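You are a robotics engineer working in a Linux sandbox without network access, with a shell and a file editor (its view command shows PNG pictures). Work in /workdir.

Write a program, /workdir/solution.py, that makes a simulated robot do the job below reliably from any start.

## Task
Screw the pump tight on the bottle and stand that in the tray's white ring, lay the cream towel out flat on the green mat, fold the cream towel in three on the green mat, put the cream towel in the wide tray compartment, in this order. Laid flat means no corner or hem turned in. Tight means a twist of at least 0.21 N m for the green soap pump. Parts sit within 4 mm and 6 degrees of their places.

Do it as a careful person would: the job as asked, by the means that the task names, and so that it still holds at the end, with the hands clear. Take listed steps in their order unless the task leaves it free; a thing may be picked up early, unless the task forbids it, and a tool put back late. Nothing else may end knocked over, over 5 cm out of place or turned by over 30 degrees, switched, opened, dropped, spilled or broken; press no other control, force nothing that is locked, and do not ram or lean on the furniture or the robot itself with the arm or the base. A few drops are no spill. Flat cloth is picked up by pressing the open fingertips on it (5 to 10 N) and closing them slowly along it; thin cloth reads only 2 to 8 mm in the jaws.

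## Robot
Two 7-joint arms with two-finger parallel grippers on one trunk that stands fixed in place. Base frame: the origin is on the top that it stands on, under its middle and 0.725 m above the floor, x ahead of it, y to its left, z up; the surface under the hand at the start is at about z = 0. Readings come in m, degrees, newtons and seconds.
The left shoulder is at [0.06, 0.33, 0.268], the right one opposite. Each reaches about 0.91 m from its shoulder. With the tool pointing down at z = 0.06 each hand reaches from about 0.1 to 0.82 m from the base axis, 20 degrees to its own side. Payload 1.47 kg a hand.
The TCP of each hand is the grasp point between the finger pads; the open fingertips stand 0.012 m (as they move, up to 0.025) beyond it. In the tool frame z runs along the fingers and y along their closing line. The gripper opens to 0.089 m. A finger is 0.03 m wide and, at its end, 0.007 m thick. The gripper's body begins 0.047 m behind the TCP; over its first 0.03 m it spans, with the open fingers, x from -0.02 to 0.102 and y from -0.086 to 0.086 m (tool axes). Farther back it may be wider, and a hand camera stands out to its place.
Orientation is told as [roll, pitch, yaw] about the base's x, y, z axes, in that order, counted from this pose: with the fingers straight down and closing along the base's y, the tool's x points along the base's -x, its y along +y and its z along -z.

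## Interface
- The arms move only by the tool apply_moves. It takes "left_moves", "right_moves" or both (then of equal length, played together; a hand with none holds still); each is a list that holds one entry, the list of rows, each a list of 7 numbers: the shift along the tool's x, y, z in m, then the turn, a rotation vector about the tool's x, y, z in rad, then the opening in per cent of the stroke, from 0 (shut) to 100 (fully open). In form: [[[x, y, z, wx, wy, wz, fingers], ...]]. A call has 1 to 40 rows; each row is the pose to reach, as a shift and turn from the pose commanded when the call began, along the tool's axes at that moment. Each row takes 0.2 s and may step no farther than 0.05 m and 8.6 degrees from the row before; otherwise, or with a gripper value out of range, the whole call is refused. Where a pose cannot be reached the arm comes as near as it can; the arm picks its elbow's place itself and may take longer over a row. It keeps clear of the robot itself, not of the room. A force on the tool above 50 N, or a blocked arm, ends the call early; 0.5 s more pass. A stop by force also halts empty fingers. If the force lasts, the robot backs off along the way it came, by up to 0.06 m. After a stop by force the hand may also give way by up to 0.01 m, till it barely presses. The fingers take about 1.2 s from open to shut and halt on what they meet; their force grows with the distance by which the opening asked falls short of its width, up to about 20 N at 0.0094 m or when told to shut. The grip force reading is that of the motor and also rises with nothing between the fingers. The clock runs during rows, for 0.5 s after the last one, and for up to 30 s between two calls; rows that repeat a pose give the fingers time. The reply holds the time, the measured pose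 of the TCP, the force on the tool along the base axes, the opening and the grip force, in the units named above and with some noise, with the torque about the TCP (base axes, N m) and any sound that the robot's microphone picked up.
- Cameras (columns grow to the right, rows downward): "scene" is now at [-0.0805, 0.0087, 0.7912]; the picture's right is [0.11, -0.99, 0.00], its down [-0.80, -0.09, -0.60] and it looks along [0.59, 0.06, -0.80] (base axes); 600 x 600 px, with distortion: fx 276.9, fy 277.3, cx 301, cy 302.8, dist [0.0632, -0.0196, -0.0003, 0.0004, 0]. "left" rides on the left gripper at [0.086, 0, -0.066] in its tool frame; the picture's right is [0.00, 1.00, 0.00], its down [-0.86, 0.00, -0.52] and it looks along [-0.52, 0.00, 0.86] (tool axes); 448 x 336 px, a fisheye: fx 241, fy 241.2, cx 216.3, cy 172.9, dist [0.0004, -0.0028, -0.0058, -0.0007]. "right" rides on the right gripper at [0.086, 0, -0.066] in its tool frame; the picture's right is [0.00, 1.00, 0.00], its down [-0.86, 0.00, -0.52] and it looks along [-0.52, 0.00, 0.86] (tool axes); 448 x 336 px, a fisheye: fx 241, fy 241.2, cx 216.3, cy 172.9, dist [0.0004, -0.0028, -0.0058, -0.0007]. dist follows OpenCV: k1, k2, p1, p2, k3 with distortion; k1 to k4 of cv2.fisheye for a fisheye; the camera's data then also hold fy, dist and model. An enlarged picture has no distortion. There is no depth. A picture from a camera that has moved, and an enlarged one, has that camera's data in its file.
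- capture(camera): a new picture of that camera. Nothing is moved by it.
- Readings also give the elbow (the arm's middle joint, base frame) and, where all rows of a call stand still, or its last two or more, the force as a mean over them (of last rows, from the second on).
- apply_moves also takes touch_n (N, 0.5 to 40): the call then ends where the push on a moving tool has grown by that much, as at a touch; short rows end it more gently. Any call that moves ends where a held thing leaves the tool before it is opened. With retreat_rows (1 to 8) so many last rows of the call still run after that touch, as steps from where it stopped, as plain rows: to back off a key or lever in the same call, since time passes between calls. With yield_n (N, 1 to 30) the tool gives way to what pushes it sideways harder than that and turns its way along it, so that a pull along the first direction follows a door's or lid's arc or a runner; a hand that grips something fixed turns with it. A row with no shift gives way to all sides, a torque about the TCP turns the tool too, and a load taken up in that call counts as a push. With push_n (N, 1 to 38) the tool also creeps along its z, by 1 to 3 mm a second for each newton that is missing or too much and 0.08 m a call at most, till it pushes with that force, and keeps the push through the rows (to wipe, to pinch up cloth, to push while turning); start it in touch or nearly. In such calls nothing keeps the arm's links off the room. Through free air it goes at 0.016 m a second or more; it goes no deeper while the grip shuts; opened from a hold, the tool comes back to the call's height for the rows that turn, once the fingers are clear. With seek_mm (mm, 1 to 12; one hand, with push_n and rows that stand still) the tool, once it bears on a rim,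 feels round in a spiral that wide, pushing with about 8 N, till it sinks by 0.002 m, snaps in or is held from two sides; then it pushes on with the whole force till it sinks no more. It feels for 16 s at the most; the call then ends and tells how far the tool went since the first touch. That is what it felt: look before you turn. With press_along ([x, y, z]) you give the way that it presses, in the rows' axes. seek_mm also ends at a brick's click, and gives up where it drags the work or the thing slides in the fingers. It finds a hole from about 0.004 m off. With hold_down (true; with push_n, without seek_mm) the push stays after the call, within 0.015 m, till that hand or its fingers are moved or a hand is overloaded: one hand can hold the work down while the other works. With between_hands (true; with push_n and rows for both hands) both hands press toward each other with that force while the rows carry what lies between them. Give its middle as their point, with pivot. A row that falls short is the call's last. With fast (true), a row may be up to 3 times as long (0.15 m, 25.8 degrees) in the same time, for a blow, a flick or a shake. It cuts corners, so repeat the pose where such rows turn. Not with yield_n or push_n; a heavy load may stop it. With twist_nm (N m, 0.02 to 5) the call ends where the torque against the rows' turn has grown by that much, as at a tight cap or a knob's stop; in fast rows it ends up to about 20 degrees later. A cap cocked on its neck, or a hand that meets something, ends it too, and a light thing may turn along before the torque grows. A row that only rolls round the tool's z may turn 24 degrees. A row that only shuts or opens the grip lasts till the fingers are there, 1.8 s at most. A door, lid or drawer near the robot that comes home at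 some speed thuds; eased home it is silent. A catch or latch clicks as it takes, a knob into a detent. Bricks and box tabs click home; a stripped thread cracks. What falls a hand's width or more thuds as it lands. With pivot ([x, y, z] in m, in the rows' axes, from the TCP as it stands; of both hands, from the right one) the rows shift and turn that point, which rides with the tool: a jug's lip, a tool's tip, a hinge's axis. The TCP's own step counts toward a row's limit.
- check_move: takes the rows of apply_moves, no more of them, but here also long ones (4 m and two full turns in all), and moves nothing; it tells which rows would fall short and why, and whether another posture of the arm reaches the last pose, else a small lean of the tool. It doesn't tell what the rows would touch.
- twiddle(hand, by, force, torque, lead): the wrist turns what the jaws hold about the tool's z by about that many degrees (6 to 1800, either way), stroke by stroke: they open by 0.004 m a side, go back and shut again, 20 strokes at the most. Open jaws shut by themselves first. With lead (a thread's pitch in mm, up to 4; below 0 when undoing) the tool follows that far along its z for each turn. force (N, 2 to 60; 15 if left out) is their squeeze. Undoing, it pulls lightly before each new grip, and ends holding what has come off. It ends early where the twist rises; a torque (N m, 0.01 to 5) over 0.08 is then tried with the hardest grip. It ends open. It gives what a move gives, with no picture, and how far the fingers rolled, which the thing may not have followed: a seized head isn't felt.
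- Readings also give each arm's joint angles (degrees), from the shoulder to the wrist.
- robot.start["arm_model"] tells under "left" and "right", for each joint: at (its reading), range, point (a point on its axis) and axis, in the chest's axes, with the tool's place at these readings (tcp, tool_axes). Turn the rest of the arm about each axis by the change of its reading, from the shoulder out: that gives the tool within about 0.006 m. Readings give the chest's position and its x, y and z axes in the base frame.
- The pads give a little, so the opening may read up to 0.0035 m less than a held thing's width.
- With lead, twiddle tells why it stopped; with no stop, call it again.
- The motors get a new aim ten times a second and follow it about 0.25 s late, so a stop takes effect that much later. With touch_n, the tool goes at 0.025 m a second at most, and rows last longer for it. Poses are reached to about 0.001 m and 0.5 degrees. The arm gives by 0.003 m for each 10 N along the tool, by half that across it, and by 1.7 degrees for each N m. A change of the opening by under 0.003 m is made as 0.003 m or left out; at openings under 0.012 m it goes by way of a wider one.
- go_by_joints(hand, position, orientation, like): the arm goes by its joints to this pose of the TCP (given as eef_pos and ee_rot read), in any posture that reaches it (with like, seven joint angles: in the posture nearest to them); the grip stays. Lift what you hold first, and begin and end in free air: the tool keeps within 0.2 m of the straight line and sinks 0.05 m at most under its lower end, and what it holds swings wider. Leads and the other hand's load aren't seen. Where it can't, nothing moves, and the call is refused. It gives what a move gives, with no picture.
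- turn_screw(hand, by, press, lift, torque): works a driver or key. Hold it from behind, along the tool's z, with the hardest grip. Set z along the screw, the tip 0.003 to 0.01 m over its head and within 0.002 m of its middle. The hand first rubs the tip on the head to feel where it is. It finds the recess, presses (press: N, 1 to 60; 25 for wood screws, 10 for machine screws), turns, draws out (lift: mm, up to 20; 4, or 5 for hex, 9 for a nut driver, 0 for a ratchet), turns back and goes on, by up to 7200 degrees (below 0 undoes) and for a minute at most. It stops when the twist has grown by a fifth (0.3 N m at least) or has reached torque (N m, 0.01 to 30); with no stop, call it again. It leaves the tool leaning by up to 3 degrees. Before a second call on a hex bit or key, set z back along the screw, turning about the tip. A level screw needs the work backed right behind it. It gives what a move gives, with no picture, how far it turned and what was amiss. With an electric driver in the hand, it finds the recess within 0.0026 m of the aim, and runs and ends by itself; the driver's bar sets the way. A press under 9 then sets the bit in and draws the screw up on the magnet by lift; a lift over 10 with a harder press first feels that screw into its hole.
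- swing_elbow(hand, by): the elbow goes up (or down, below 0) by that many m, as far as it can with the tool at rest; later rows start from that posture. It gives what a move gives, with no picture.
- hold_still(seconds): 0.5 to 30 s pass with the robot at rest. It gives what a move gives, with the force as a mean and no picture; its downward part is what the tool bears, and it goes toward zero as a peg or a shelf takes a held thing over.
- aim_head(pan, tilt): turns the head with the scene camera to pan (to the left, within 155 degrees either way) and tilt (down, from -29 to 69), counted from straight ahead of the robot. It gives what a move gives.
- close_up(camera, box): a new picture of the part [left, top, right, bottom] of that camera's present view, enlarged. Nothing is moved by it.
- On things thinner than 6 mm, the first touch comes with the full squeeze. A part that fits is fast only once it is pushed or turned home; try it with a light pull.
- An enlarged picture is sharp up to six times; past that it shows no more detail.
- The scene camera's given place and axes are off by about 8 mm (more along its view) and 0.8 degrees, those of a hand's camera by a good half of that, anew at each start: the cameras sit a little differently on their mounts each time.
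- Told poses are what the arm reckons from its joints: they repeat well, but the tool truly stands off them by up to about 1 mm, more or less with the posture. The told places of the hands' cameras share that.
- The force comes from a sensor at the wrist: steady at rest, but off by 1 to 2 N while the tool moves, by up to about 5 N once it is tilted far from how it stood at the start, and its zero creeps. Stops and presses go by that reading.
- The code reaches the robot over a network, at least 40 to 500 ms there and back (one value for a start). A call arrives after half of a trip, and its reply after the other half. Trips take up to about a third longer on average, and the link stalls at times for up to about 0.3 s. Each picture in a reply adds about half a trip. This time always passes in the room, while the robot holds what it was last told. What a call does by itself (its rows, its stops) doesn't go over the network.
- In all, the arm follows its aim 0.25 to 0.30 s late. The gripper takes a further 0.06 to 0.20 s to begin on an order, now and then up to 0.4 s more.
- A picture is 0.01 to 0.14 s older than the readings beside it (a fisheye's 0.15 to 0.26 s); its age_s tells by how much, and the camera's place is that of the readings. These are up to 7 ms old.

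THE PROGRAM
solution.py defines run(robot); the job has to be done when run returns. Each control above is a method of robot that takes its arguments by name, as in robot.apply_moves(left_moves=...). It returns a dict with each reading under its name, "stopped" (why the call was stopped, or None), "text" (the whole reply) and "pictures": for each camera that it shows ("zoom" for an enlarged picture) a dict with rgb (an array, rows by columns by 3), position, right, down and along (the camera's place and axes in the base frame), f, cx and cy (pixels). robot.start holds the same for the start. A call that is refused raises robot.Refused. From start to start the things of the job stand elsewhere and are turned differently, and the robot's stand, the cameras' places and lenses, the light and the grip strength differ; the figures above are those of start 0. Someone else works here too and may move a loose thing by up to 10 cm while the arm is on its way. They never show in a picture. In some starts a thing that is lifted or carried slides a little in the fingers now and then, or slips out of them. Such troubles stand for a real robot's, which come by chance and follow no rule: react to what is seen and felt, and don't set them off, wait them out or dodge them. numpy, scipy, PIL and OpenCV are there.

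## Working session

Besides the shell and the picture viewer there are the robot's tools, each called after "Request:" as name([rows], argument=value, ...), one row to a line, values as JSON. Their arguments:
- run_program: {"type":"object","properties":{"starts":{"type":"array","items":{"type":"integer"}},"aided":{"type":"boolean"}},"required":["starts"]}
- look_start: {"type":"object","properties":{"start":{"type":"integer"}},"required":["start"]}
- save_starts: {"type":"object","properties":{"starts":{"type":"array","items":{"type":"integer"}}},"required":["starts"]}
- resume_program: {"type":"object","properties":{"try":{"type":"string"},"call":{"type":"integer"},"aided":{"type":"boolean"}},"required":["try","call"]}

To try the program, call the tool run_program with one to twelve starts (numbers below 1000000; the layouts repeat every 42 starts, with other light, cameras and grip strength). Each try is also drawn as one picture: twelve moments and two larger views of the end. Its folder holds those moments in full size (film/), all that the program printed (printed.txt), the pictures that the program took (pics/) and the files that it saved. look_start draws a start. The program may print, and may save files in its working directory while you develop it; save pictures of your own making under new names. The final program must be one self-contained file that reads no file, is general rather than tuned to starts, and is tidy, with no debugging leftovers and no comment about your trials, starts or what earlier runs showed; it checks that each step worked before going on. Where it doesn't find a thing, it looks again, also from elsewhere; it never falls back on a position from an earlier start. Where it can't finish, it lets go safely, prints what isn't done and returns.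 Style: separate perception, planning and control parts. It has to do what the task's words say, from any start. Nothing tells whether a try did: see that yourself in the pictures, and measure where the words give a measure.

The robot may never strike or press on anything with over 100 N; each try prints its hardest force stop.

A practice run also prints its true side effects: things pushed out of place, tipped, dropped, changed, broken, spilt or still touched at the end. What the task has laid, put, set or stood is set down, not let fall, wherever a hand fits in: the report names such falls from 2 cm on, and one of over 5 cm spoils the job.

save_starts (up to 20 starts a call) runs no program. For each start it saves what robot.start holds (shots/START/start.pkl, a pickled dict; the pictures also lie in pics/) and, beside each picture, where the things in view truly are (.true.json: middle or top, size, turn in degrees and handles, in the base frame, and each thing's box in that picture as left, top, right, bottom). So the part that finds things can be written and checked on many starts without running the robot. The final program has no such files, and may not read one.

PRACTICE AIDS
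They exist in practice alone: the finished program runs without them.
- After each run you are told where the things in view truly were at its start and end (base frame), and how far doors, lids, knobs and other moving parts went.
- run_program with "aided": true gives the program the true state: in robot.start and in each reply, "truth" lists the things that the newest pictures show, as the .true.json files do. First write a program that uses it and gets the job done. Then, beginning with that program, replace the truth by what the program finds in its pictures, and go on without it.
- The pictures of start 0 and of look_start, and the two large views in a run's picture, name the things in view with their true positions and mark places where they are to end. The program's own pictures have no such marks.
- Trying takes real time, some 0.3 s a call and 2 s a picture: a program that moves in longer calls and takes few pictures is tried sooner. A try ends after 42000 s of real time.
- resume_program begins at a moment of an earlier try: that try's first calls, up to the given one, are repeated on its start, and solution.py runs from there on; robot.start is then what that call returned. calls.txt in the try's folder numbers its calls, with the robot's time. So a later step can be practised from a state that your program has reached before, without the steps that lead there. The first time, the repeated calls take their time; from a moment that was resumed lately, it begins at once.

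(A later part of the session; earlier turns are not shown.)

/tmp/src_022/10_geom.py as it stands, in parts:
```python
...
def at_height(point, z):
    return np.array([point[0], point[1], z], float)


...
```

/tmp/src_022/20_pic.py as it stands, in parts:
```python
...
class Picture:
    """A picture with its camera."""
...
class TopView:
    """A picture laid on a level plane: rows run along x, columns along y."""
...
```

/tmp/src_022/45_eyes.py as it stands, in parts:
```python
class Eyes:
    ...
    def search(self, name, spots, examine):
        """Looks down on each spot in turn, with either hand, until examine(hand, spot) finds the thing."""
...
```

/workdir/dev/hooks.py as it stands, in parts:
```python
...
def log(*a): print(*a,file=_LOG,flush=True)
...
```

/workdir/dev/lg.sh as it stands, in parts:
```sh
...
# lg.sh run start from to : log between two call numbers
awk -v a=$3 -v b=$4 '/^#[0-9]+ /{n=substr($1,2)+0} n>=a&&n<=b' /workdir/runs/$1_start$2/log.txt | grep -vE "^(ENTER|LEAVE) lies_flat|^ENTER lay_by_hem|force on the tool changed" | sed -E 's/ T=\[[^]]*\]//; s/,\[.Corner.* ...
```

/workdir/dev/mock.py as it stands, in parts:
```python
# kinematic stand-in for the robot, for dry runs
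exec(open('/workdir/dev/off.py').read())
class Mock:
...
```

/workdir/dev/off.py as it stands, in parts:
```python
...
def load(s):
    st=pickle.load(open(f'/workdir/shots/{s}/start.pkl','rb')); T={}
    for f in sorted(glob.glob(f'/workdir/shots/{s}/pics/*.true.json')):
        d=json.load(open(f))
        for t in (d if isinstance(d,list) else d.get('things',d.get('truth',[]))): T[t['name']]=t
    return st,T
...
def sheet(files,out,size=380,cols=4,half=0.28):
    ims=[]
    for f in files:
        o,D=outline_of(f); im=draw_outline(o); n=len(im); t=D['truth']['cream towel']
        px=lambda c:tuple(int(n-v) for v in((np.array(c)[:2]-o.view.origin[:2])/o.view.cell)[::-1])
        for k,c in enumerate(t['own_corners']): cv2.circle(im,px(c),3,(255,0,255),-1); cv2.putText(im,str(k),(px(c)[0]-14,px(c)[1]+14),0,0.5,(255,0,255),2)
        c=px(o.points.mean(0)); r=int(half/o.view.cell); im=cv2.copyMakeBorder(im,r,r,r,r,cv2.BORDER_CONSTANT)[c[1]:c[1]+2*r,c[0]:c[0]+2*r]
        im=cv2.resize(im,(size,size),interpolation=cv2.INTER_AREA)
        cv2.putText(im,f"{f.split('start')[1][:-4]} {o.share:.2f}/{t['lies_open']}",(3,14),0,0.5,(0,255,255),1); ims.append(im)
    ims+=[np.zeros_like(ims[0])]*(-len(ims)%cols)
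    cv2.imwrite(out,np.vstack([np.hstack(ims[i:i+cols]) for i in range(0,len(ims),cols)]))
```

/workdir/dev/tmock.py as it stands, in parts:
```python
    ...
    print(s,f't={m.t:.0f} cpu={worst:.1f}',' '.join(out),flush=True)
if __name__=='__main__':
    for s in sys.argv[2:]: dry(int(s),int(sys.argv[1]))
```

```bash
cd /workdir && cat > dev/looks.py <<'E'
# looks.py run out start... : rows of top views per start; unchanged looks are skipped
import sys,re
exec(open('/workdir/dev/off.py').read())
def steps(d):
    txt=open(d+'/log.txt').read(); txt=txt[txt.index('TOWEL'):] if '\nTOWEL' in txt else txt
    out=[]; note=''
    for l in txt.split('\n'):
        if l.startswith('LAY'):
            m=re.search(r'face (\S+) var (\S+)',l); note+=(f"{m[2]}{'f' if m[1]=='-1' else ''}" if m else '')+('L' if '[0.418' in l else 's' if '[0.257' in l else '')+' '
        elif l.startswith('ENTER fold'): note+='fold '
        elif l.startswith('ENTER stow'): note+='stow '
        elif l.startswith('RAISE'): note+='X '
        elif l.startswith('LOOK'): out.append((int(l.split()[1]),note)); note=''
    return out
def tiles(d,size=200):
    out=[]; last=None
    for n,note in steps(d):
        D=pickle.load(open(f'{d}/c{n:03d}.pkl','rb')); p=Picture(D['pic'],D['cast']); t=D['truth'].get('cream towel'); C=np.array(t['own_corners'])
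        if last is not None and np.abs(C-last).max()<0.008: continue
        last=C; c=at_height(t['centre'],0); v=TopView(p,c,0.28,0.56/size,0.004); im=np.clip(v.colours*170/np.percentile(v.colours,93),0,255).astype(np.uint8)[::-1,::-1,::-1].copy()[:size,:size]
        im=np.ascontiguousarray(im)
        for k,q in enumerate(C):
            u=(q[:2]-c[:2])/0.56*size; cv2.circle(im,(int(size/2-u[1]),int(size/2-u[0])),2,[(0,0,255),(0,255,0),(255,0,0),(0,255,255)][k],-1)
        cv2.putText(im,f"{d.split('start')[1]}#{n} {t['lies_open']}",(2,12),0,0.42,(255,255,255),1); cv2.putText(im,note,(2,size-5),0,0.5,(0,255,255),1); out.append(im)
    return out
if __name__=='__main__':
    rows=[tiles(f'/workdir/runs/{sys.argv[1]}_start{s}') for s in sys.argv[3:]]; w=min(max(map(len,rows)),10); R=[]
    for r in rows:
        for i in range(0,len(r),w): R.append(np.hstack(r[i:i+w]+[np.zeros_like(r[0])]*(w-len(r[i:i+w]))))
    cv2.imwrite(sys.argv[2],np.vstack(R))
E
python3 dev/looks.py 024 /tmp/l1.png 42 44 46 54 64 71 && python3 dev/looks.py 024 /tmp/l2.png 48 51 43 45 59 53; cat /tmp/tmB.txt | cut -c1-220; cat /tmp/pm0.txt /tmp/pm1.txt | grep -v " ok .*\[\] \[\]"
```

```text
1 t=255 cpu=17.5 trail-l M90 s(153>180 m5.5) L(88>90 m10.0 off9 tr14 cl221) fold90 fold270 stow stowed
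3 t=645 cpu=25.1 trail-l M90 trail-l M90 trail-r M90 trail-r M90 trail-r M90 trail-r M90 trail-r M90 trail-r M90 trail-l M90 trail-l M90 trail-l M90 trail-l M90 UNFINISHED
5 t=557 cpu=17.5 trail-r M84 s(22>-6 m8.2) L(77>84 m8.5 off24 tr1 cl116) fold82 NOFOLD trail-l M84 s(20>-6 m8.4 off24 tr1 cl116) fold86 NOFOLD trail-r M84 s(24>-6 m8.8 off24 tr1 cl116) fold80 NOFOLD trail-l M84 s(20>-6 m
7 t=271 cpu=53.5 trail-r M90 s(153>180 m7.4) L(81>90 m9.3 off9 tr14 cl216) fold90 fold270 stow stowed
10 t=260 cpu=12.6 trail-l M90 s(155>180 m7.4) L(84>90 m9.6 off9 tr14 cl221) fold86 fold267 stow stowed
15 t=555 cpu=24.7 trail-r M90 s(153>180 m7.5) L(82>90 m8.9 off9 tr15 cl142) fold87 NOFOLD trail-l M90 s(151>180 m7.2 off9 tr15 cl142) fold88 NOFOLD trail-l M90 s(151>180 m7.2 off9 tr15 cl142) fold91 fold271 stow UNFINISH
17 t=269 cpu=7.9 trail-l M75 s(192>150 m7.3) s(153>150 m6.1 off64 tr-10 cl172) fold60 fold240 stow stowed
19 t=557 cpu=14.9 trail-l M60 s(177>-15 m4.3) L(76>75 m8.0 off57 tr-10 cl79) NOFOLD trail-l M60 s(-1>-15 m6.5 off57 tr-10 cl79) NOFOLD L(71>75 m8.0 off57 tr-10 cl79) NOFOLD trail-r M75 s(193>165 m5.4 off57 tr-10 cl79) NO
23 t=260 cpu=15.1 trail-r M90 s(27>0 m7.1) L(95>90 m10.2 off9 tr20 cl216) fold93 fold273 stow stowed
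24 t=263 cpu=11.1 trail-r M84 s(19>0 m6.9) L(93>90 m5.8 off15 tr10 cl201) fold93 fold273 stow stowed
27 t=553 cpu=38.2 trail-l M84 s(25>-6 m6.8) L(83>84 m5.5 off28 tr4 cl224) fold85 NOFOLD trail-l M84 s(21>-6 m7.0 off28 tr4 cl224) fold85 NOFOLD trail-l M84 s(18>-6 m7.6 off28 tr4 cl224) fold87 NOFOLD trail-r M84 s(21>-6 
35 t=326 cpu=19.9 trail-r M90 trail-r M90 s(151>180 m7.1) L(87>90 m10.0 off9 tr13 cl221) fold272 fold93 stow stowed
36 t=548 cpu=10.5 trail-l M90 s(26>-6 m7.9) L(88>84 m9.5 off24 tr-7 cl172) fold81 NOFOLD trail-r M90 s(29>-6 m8.1 off24 tr-7 cl172) fold83 NOFOLD trail-l M90 s(28>-6 m7.9 off24 tr-7 cl172) fold84 NOFOLD trail-r M90 s(28>
41 t=297 cpu=11.9 trail-r M90 s(157>180 m7.4) L(90>90 m9.7 off9 tr15 cl216) NOFOLD L(91>90 m6.7 off9 tr15 cl216) fold271 fold91 stow stowed
12 ok t=125 cpu=8 ['the right arm finds no way:insert>aim_at_neck'] []
30 ok t=122 cpu=8 ['the right arm finds no way:insert>aim_at_neck'] []
```

View /tmp/l1.png

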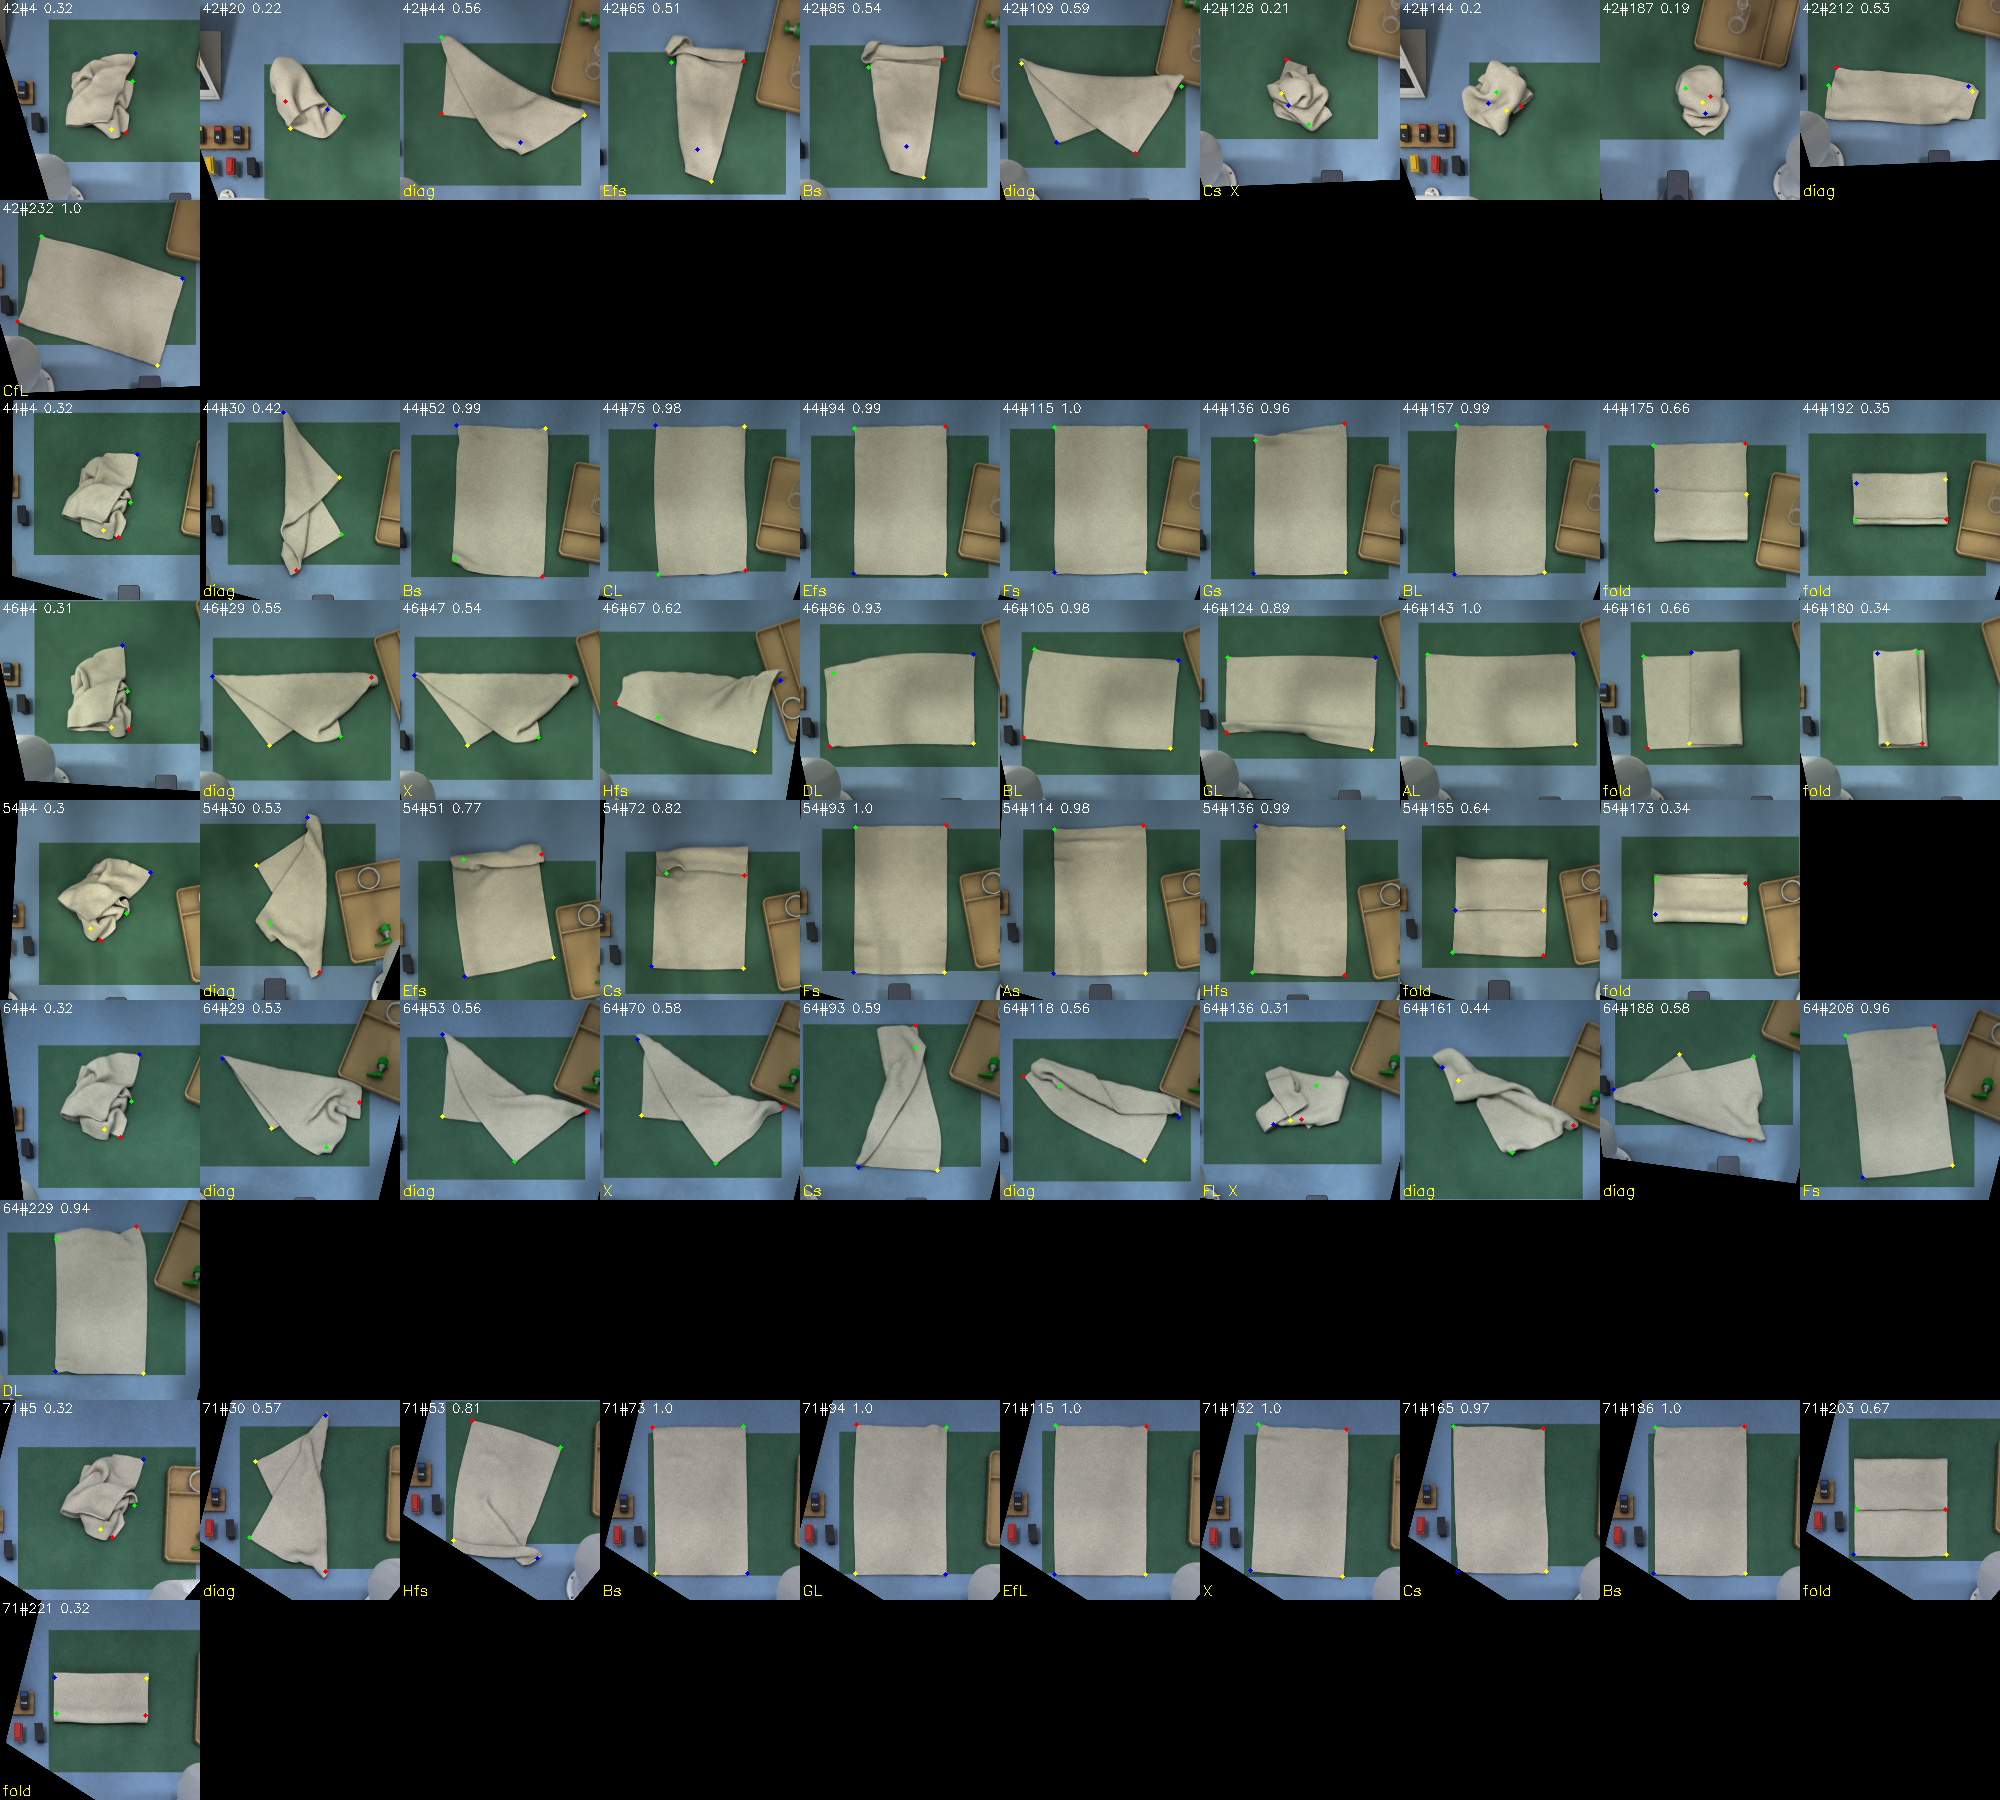

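View /tmp/l2.png

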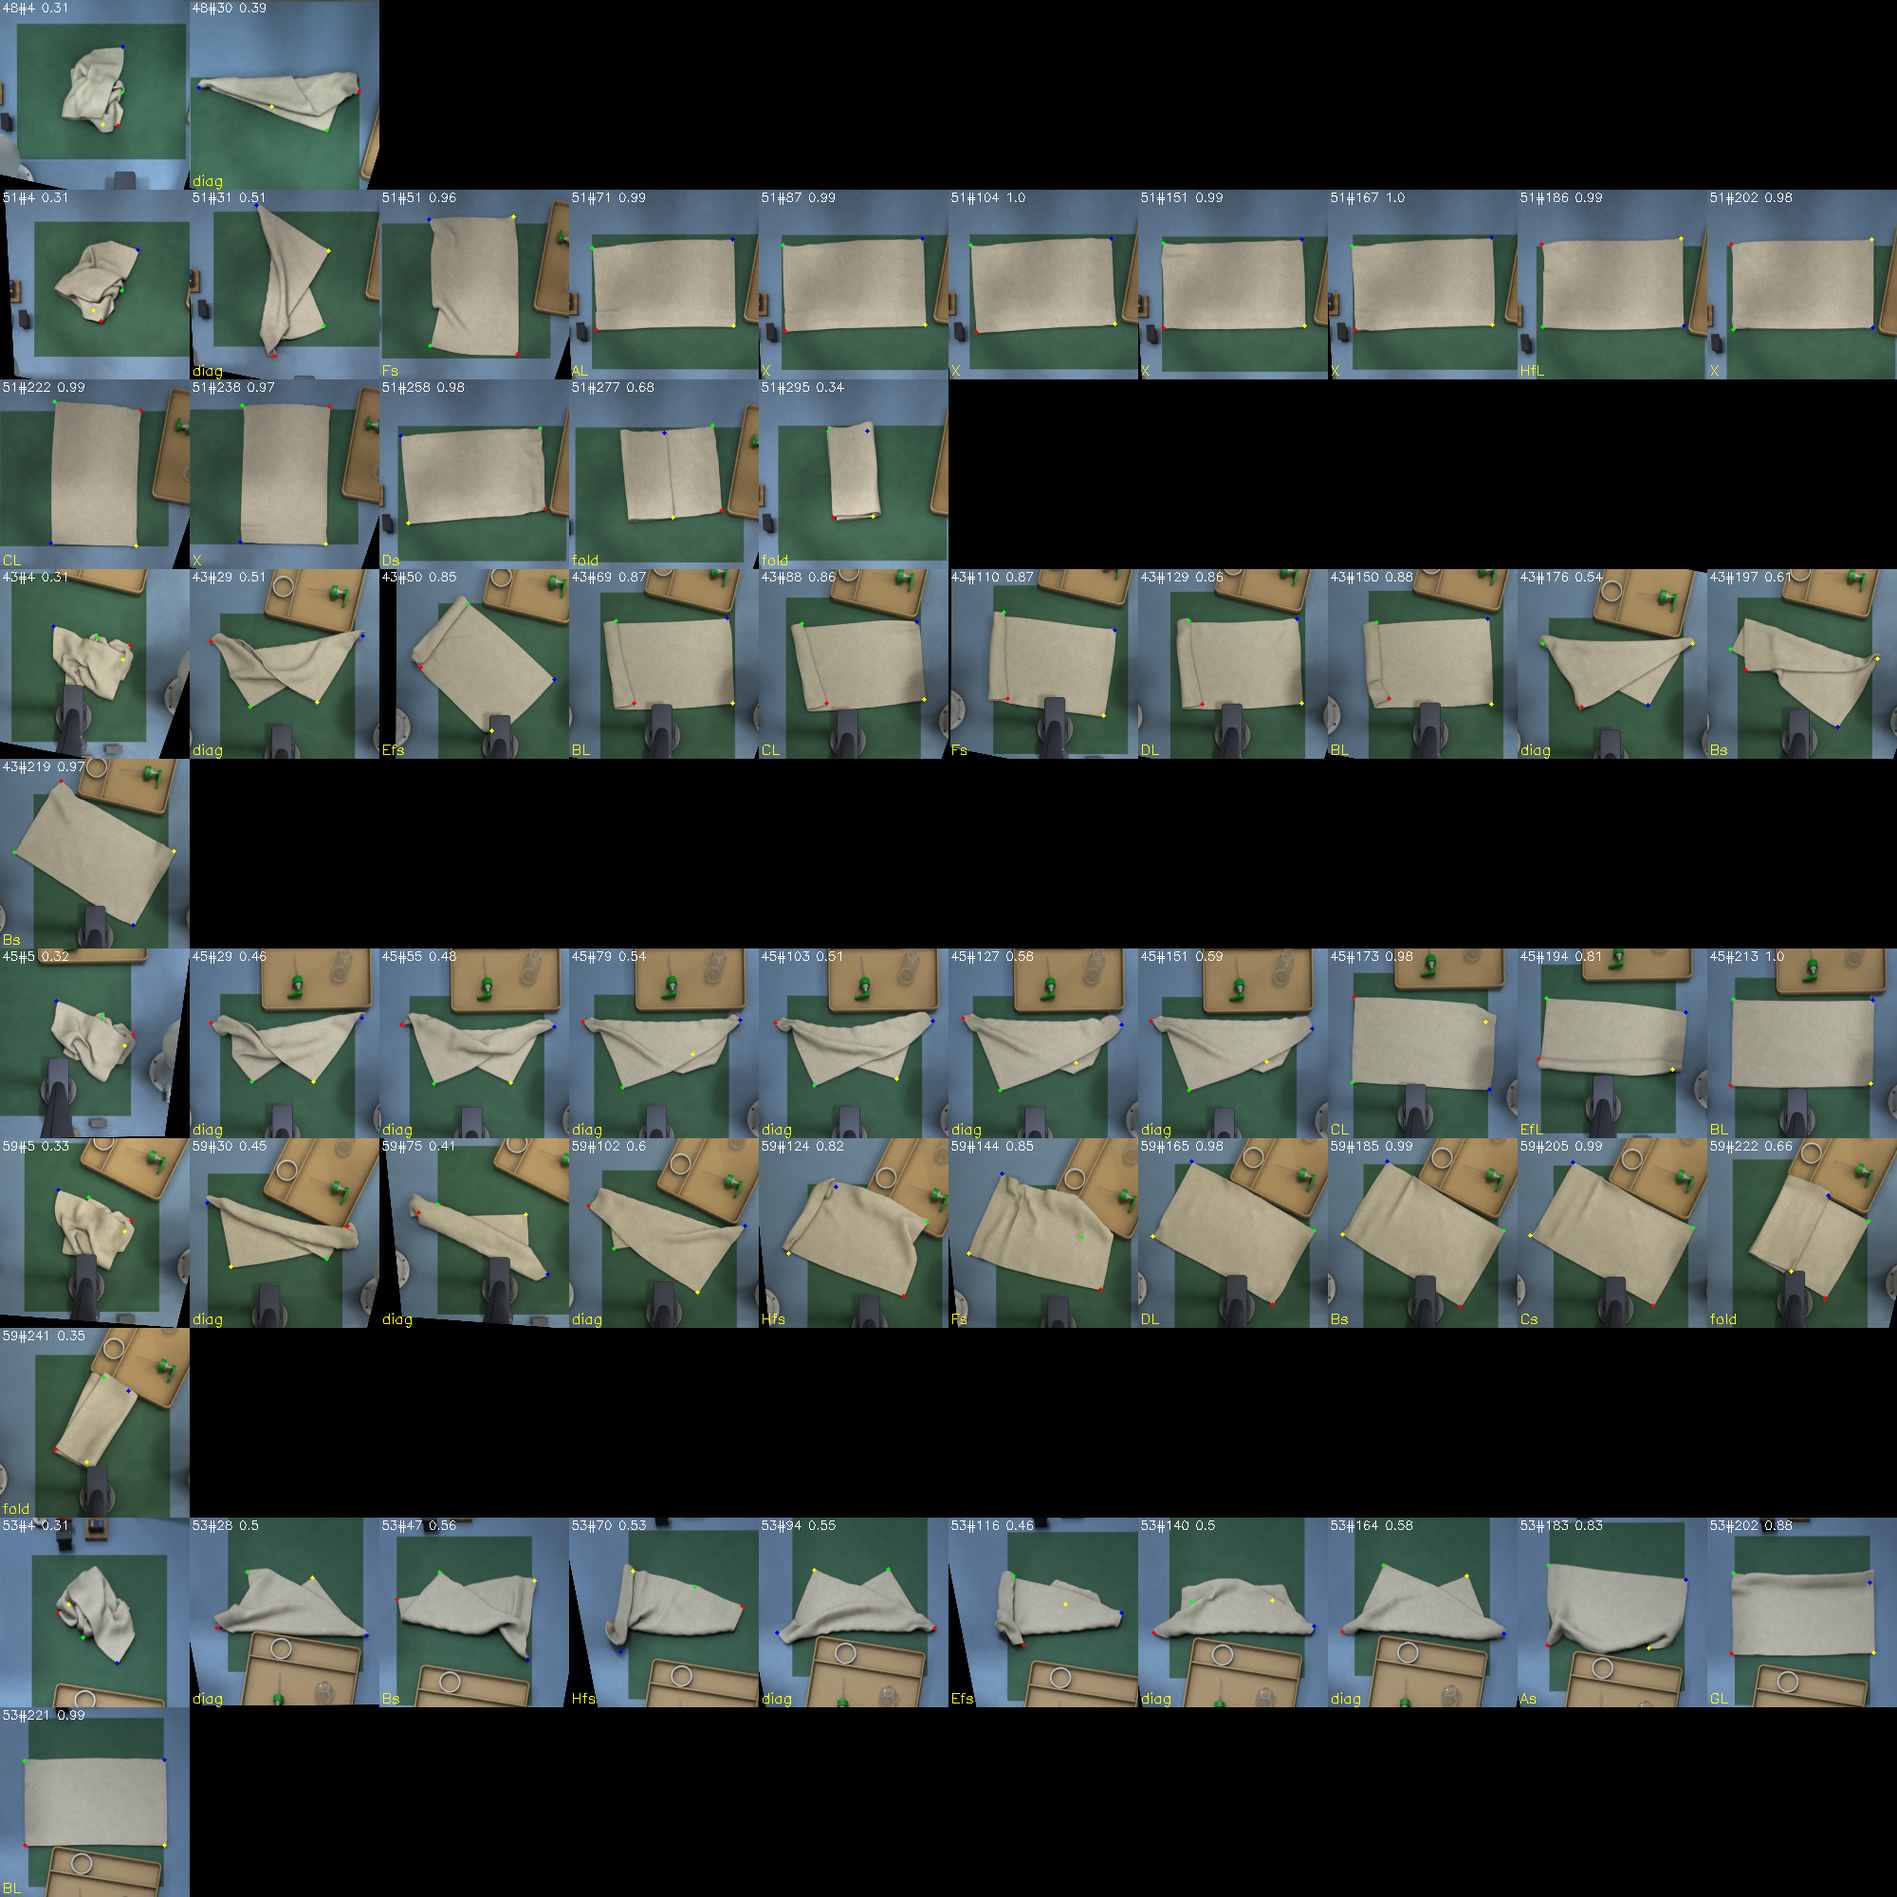

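```bash
cd /workdir && python3 - <<'E'
import re,glob
for d in sorted(glob.glob('/workdir/runs/024_*')):
    L=open(d+'/log.txt').read().split('\n'); k=0
    for i,l in enumerate(L):
        if l.startswith('RAISE') and k<3:
            k+=1; j=max(x for x in range(i) if L[x].startswith(('ENTER lay_by','ENTER fold')))
            print(d[-2:],l[:90])
            for x in L[j:i]:
                if x.startswith('TAKE'): print('    ',x[:x.index('merit')+10])
                elif 'push_n' in x: print('     ',re.sub(r" T=\[.*?\]| r=\[.*?\]|\{.*\}|t=\S+",'',x))
                elif 'fall short' in x: print('     ',x[:200])
E
```

```text
42 RAISE lay_by_hem Mishap('stopped in row 21 (right hand): the held thing left the tool; the
     TAKE {'left': ([0.47, 0.314], -132, 0, 0, 0.071), 'right': ([0.27, 0.229], -66, 270, 0, 0.03)} merit 9.8 
      #118 apply   l p=[0.4718,0.3136,0.0248] F=[-1.5,-0.8,9.7] g=0.0035/9.6
      #119 apply   r p=[0.2729,0.2301,0.0268] F=[0.3,-1.5,8.1] g=0.0033/9.8
42 RAISE lay_by_diagonal Mishap('the fingers closed on nothing')
      #150 apply   l p=[0.5679,0.2973,0.0251] F=[0.1,0.6,1.7] g=0.0279/0.1
      #151 apply   l p=[0.5698,0.2975,0.0243] F=[-1.6,1.1,8.0] g=0.0/22.4
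42 RAISE lay_by_diagonal Mishap('the fingers closed on nothing')
      #163 apply   l p=[0.5619,0.293,0.0238] F=[0.3,0.6,0.3] g=0.0429/0.0
      #164 apply   l p=[0.5632,0.2936,0.0242] F=[-0.8,1.2,7.5] g=0.0/21.3
46 RAISE lay_by_hem Mishap('the fingers closed on nothing')
     TAKE {'left': ([0.465, 0.343], -113, 0, 0, 0.071), 'right': ([0.297, 0.214], -52, 270, 0, 0.03)} merit 9.7 
      #38 apply   l p=[0.4664,0.3432,0.0244] F=[-0.8,-0.4,1.0] g=0.036/0.0
      #39 apply   l p=[0.4677,0.3435,0.0248] F=[-2.9,1.2,7.5] g=0.0056/18.0
      #40 apply   r p=[0.299,0.2162,0.0279] F=[1.4,-0.8,8.1] g=0.0/2.5
48 RAISE lay_by_diagonal Mishap('the fingers closed on nothing')
      #36 apply   r p=[0.7847,-0.2587,0.0149] F=[0.2,-0.5,-0.5] g=0.0/19.8
48 RAISE lay_by_diagonal Mishap('the fingers closed on nothing')
      #48 apply   r p=[0.7854,-0.2587,0.0157] F=[0.5,-0.4,-0.2] g=0.0/21.8
48 RAISE lay_by_diagonal Mishap('the fingers closed on nothing')
      #60 apply   r p=[0.784,-0.259,0.0192] F=[0.4,-0.4,-0.5] g=0.0/21.1
51 RAISE lay_by_hem Mishap('the fingers closed on nothing')
     TAKE {'left': ([0.533, 0.246], -176, 270, 0, 0.03), 'right': ([0.557, -0.133], -176, 90, 0, 0.03)} merit 10.4
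      #79 apply   l p=[0.5336,0.2457,0.0276] F=[-1.6,0.3,8.1] g=0.0/1.8
      #80 apply   r p=[0.5588,-0.1324,0.0274] F=[-0.5,-0.3,7.8] g=0.0/19.1
51 RAISE lay_by_hem Mishap('the fingers closed on nothing')
     TAKE {'left': ([0.329, -0.138], 92, 90, 0, 0.03), 'right': ([0.55, -0.143], 92, 90, 0, 0.03)} merit 7.6 
      #96 apply   l p=[0.3294,-0.1409,0.0288] F=[-1.0,0.0,8.4] g=0.0043/23.9
      #97 apply   r p=[0.5511,-0.1431,0.0277] F=[-1.2,-1.0,7.8] g=0.0017/1.7
51 RAISE lay_by_hem Mishap("the arms would be in each other's way")
     TAKE {'left': ([0.528, 0.254], -87, 270, 0, 0.03), 'right': ([0.308, 0.241], -87, 270, 0, 0.03)} merit 8.5 
      #109 check_move left hand would fall short: row 3 (row 3: the arm is stretched; short by 0.005 m and 0.0 degrees; another posture of the arm reaches the last pose)
59 RAISE lay_by_hem Mishap("the arms would be in each other's way")
     TAKE {'left': ([0.17, 0.113], -72, 90, 25, 0.03), 'right': ([0.347, 0.162], -119, 0, 0, 0.071)} merit 4.6 
      #34 check_move left hand would fall short: row 7, 8 (row 7: the arm would meet the robot's body; short by 0.07 m and 7.0 degrees; another posture of the arm reaches the last pose)
59 RAISE lay_by_hem Mishap("the arms would be in each other's way")
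     TAKE {'left': ([0.17, 0.113], -72, 90, 25, 0.03), 'right': ([0.347, 0.162], -118, 0, 0, 0.071)} merit 2.9 
      #44 check_move left hand would fall short: row 7, 8 (row 7: the arm would meet the robot's body; short by 0.072 m and 7.0 degrees; another posture of the arm reaches the last pose)
64 RAISE lay_by_hem Mishap('the fingers closed on nothing')
     TAKE {'left': ([0.247, 0.005], 37, 90, 0, 0.03), 'right': ([0.374, -0.114], 94, 45, 0, 0.071)} merit 5.3 
      #61 apply   l p=[0.2475,0.0029,0.0277] F=[0.1,1.5,5.8] g=0.0/22.2
      #62 apply   r p=[0.3774,-0.1119,0.0303] F=[1.3,2.2,8.1] g=0.0105/24.3
64 RAISE lay_by_hem Mishap('stopped in row 17 (left hand): the held thing left the tool; the 
     TAKE {'left': ([0.471, 0.26], -35, 90, 0, 0.036), 'right': ([0.26, -0.043], -35, 270, 0, 0.036)} merit 10.6
      #126 apply   l p=[0.473,0.2589,0.0331] F=[1.7,0.1,7.3] g=0.0037/28.2
      #127 apply   r p=[0.2611,-0.0416,0.0281] F=[2.0,-0.7,8.9] g=0.0043/27.9
64 RAISE lay_by_hem Mishap('the fingers closed on nothing')
     TAKE {'left': ([0.203, -0.058], 93, 90, 0, 0.03), 'right': ([0.577, -0.039], 93, 270, 0, 0.03)} merit 11.0
      #238 apply   l p=[0.2038,-0.0599,0.0281] F=[-1.0,0.3,8.0] g=0.0047/3.3
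      #239 apply   r p=[0.5784,-0.0378,0.0294] F=[0.3,-0.2,7.9] g=0.0043/28.3
71 RAISE lay_by_hem Mishap('the fingers closed on nothing')
     TAKE {'left': ([0.586, 0.008], 180, 270, 0, 0.03), 'right': ([0.586, -0.204], 180, 270, 0, 0.03)} merit 9.5 
      #124 apply   l p=[0.5873,0.0065,0.0301] F=[-2.2,0.1,9.6] g=0.0037/24.8
      #125 apply   r p=[0.588,-0.2039,0.0275] F=[1.0,0.0,7.0] g=0.0/23.0
71 RAISE lay_by_hem Mishap('the right arm finds no way')
     TAKE {'left': ([0.202, 0.029], -3, 90, 0, 0.03), 'right': ([0.189, -0.191], -3, 90, -25, 0.03)} merit 7.4 
```

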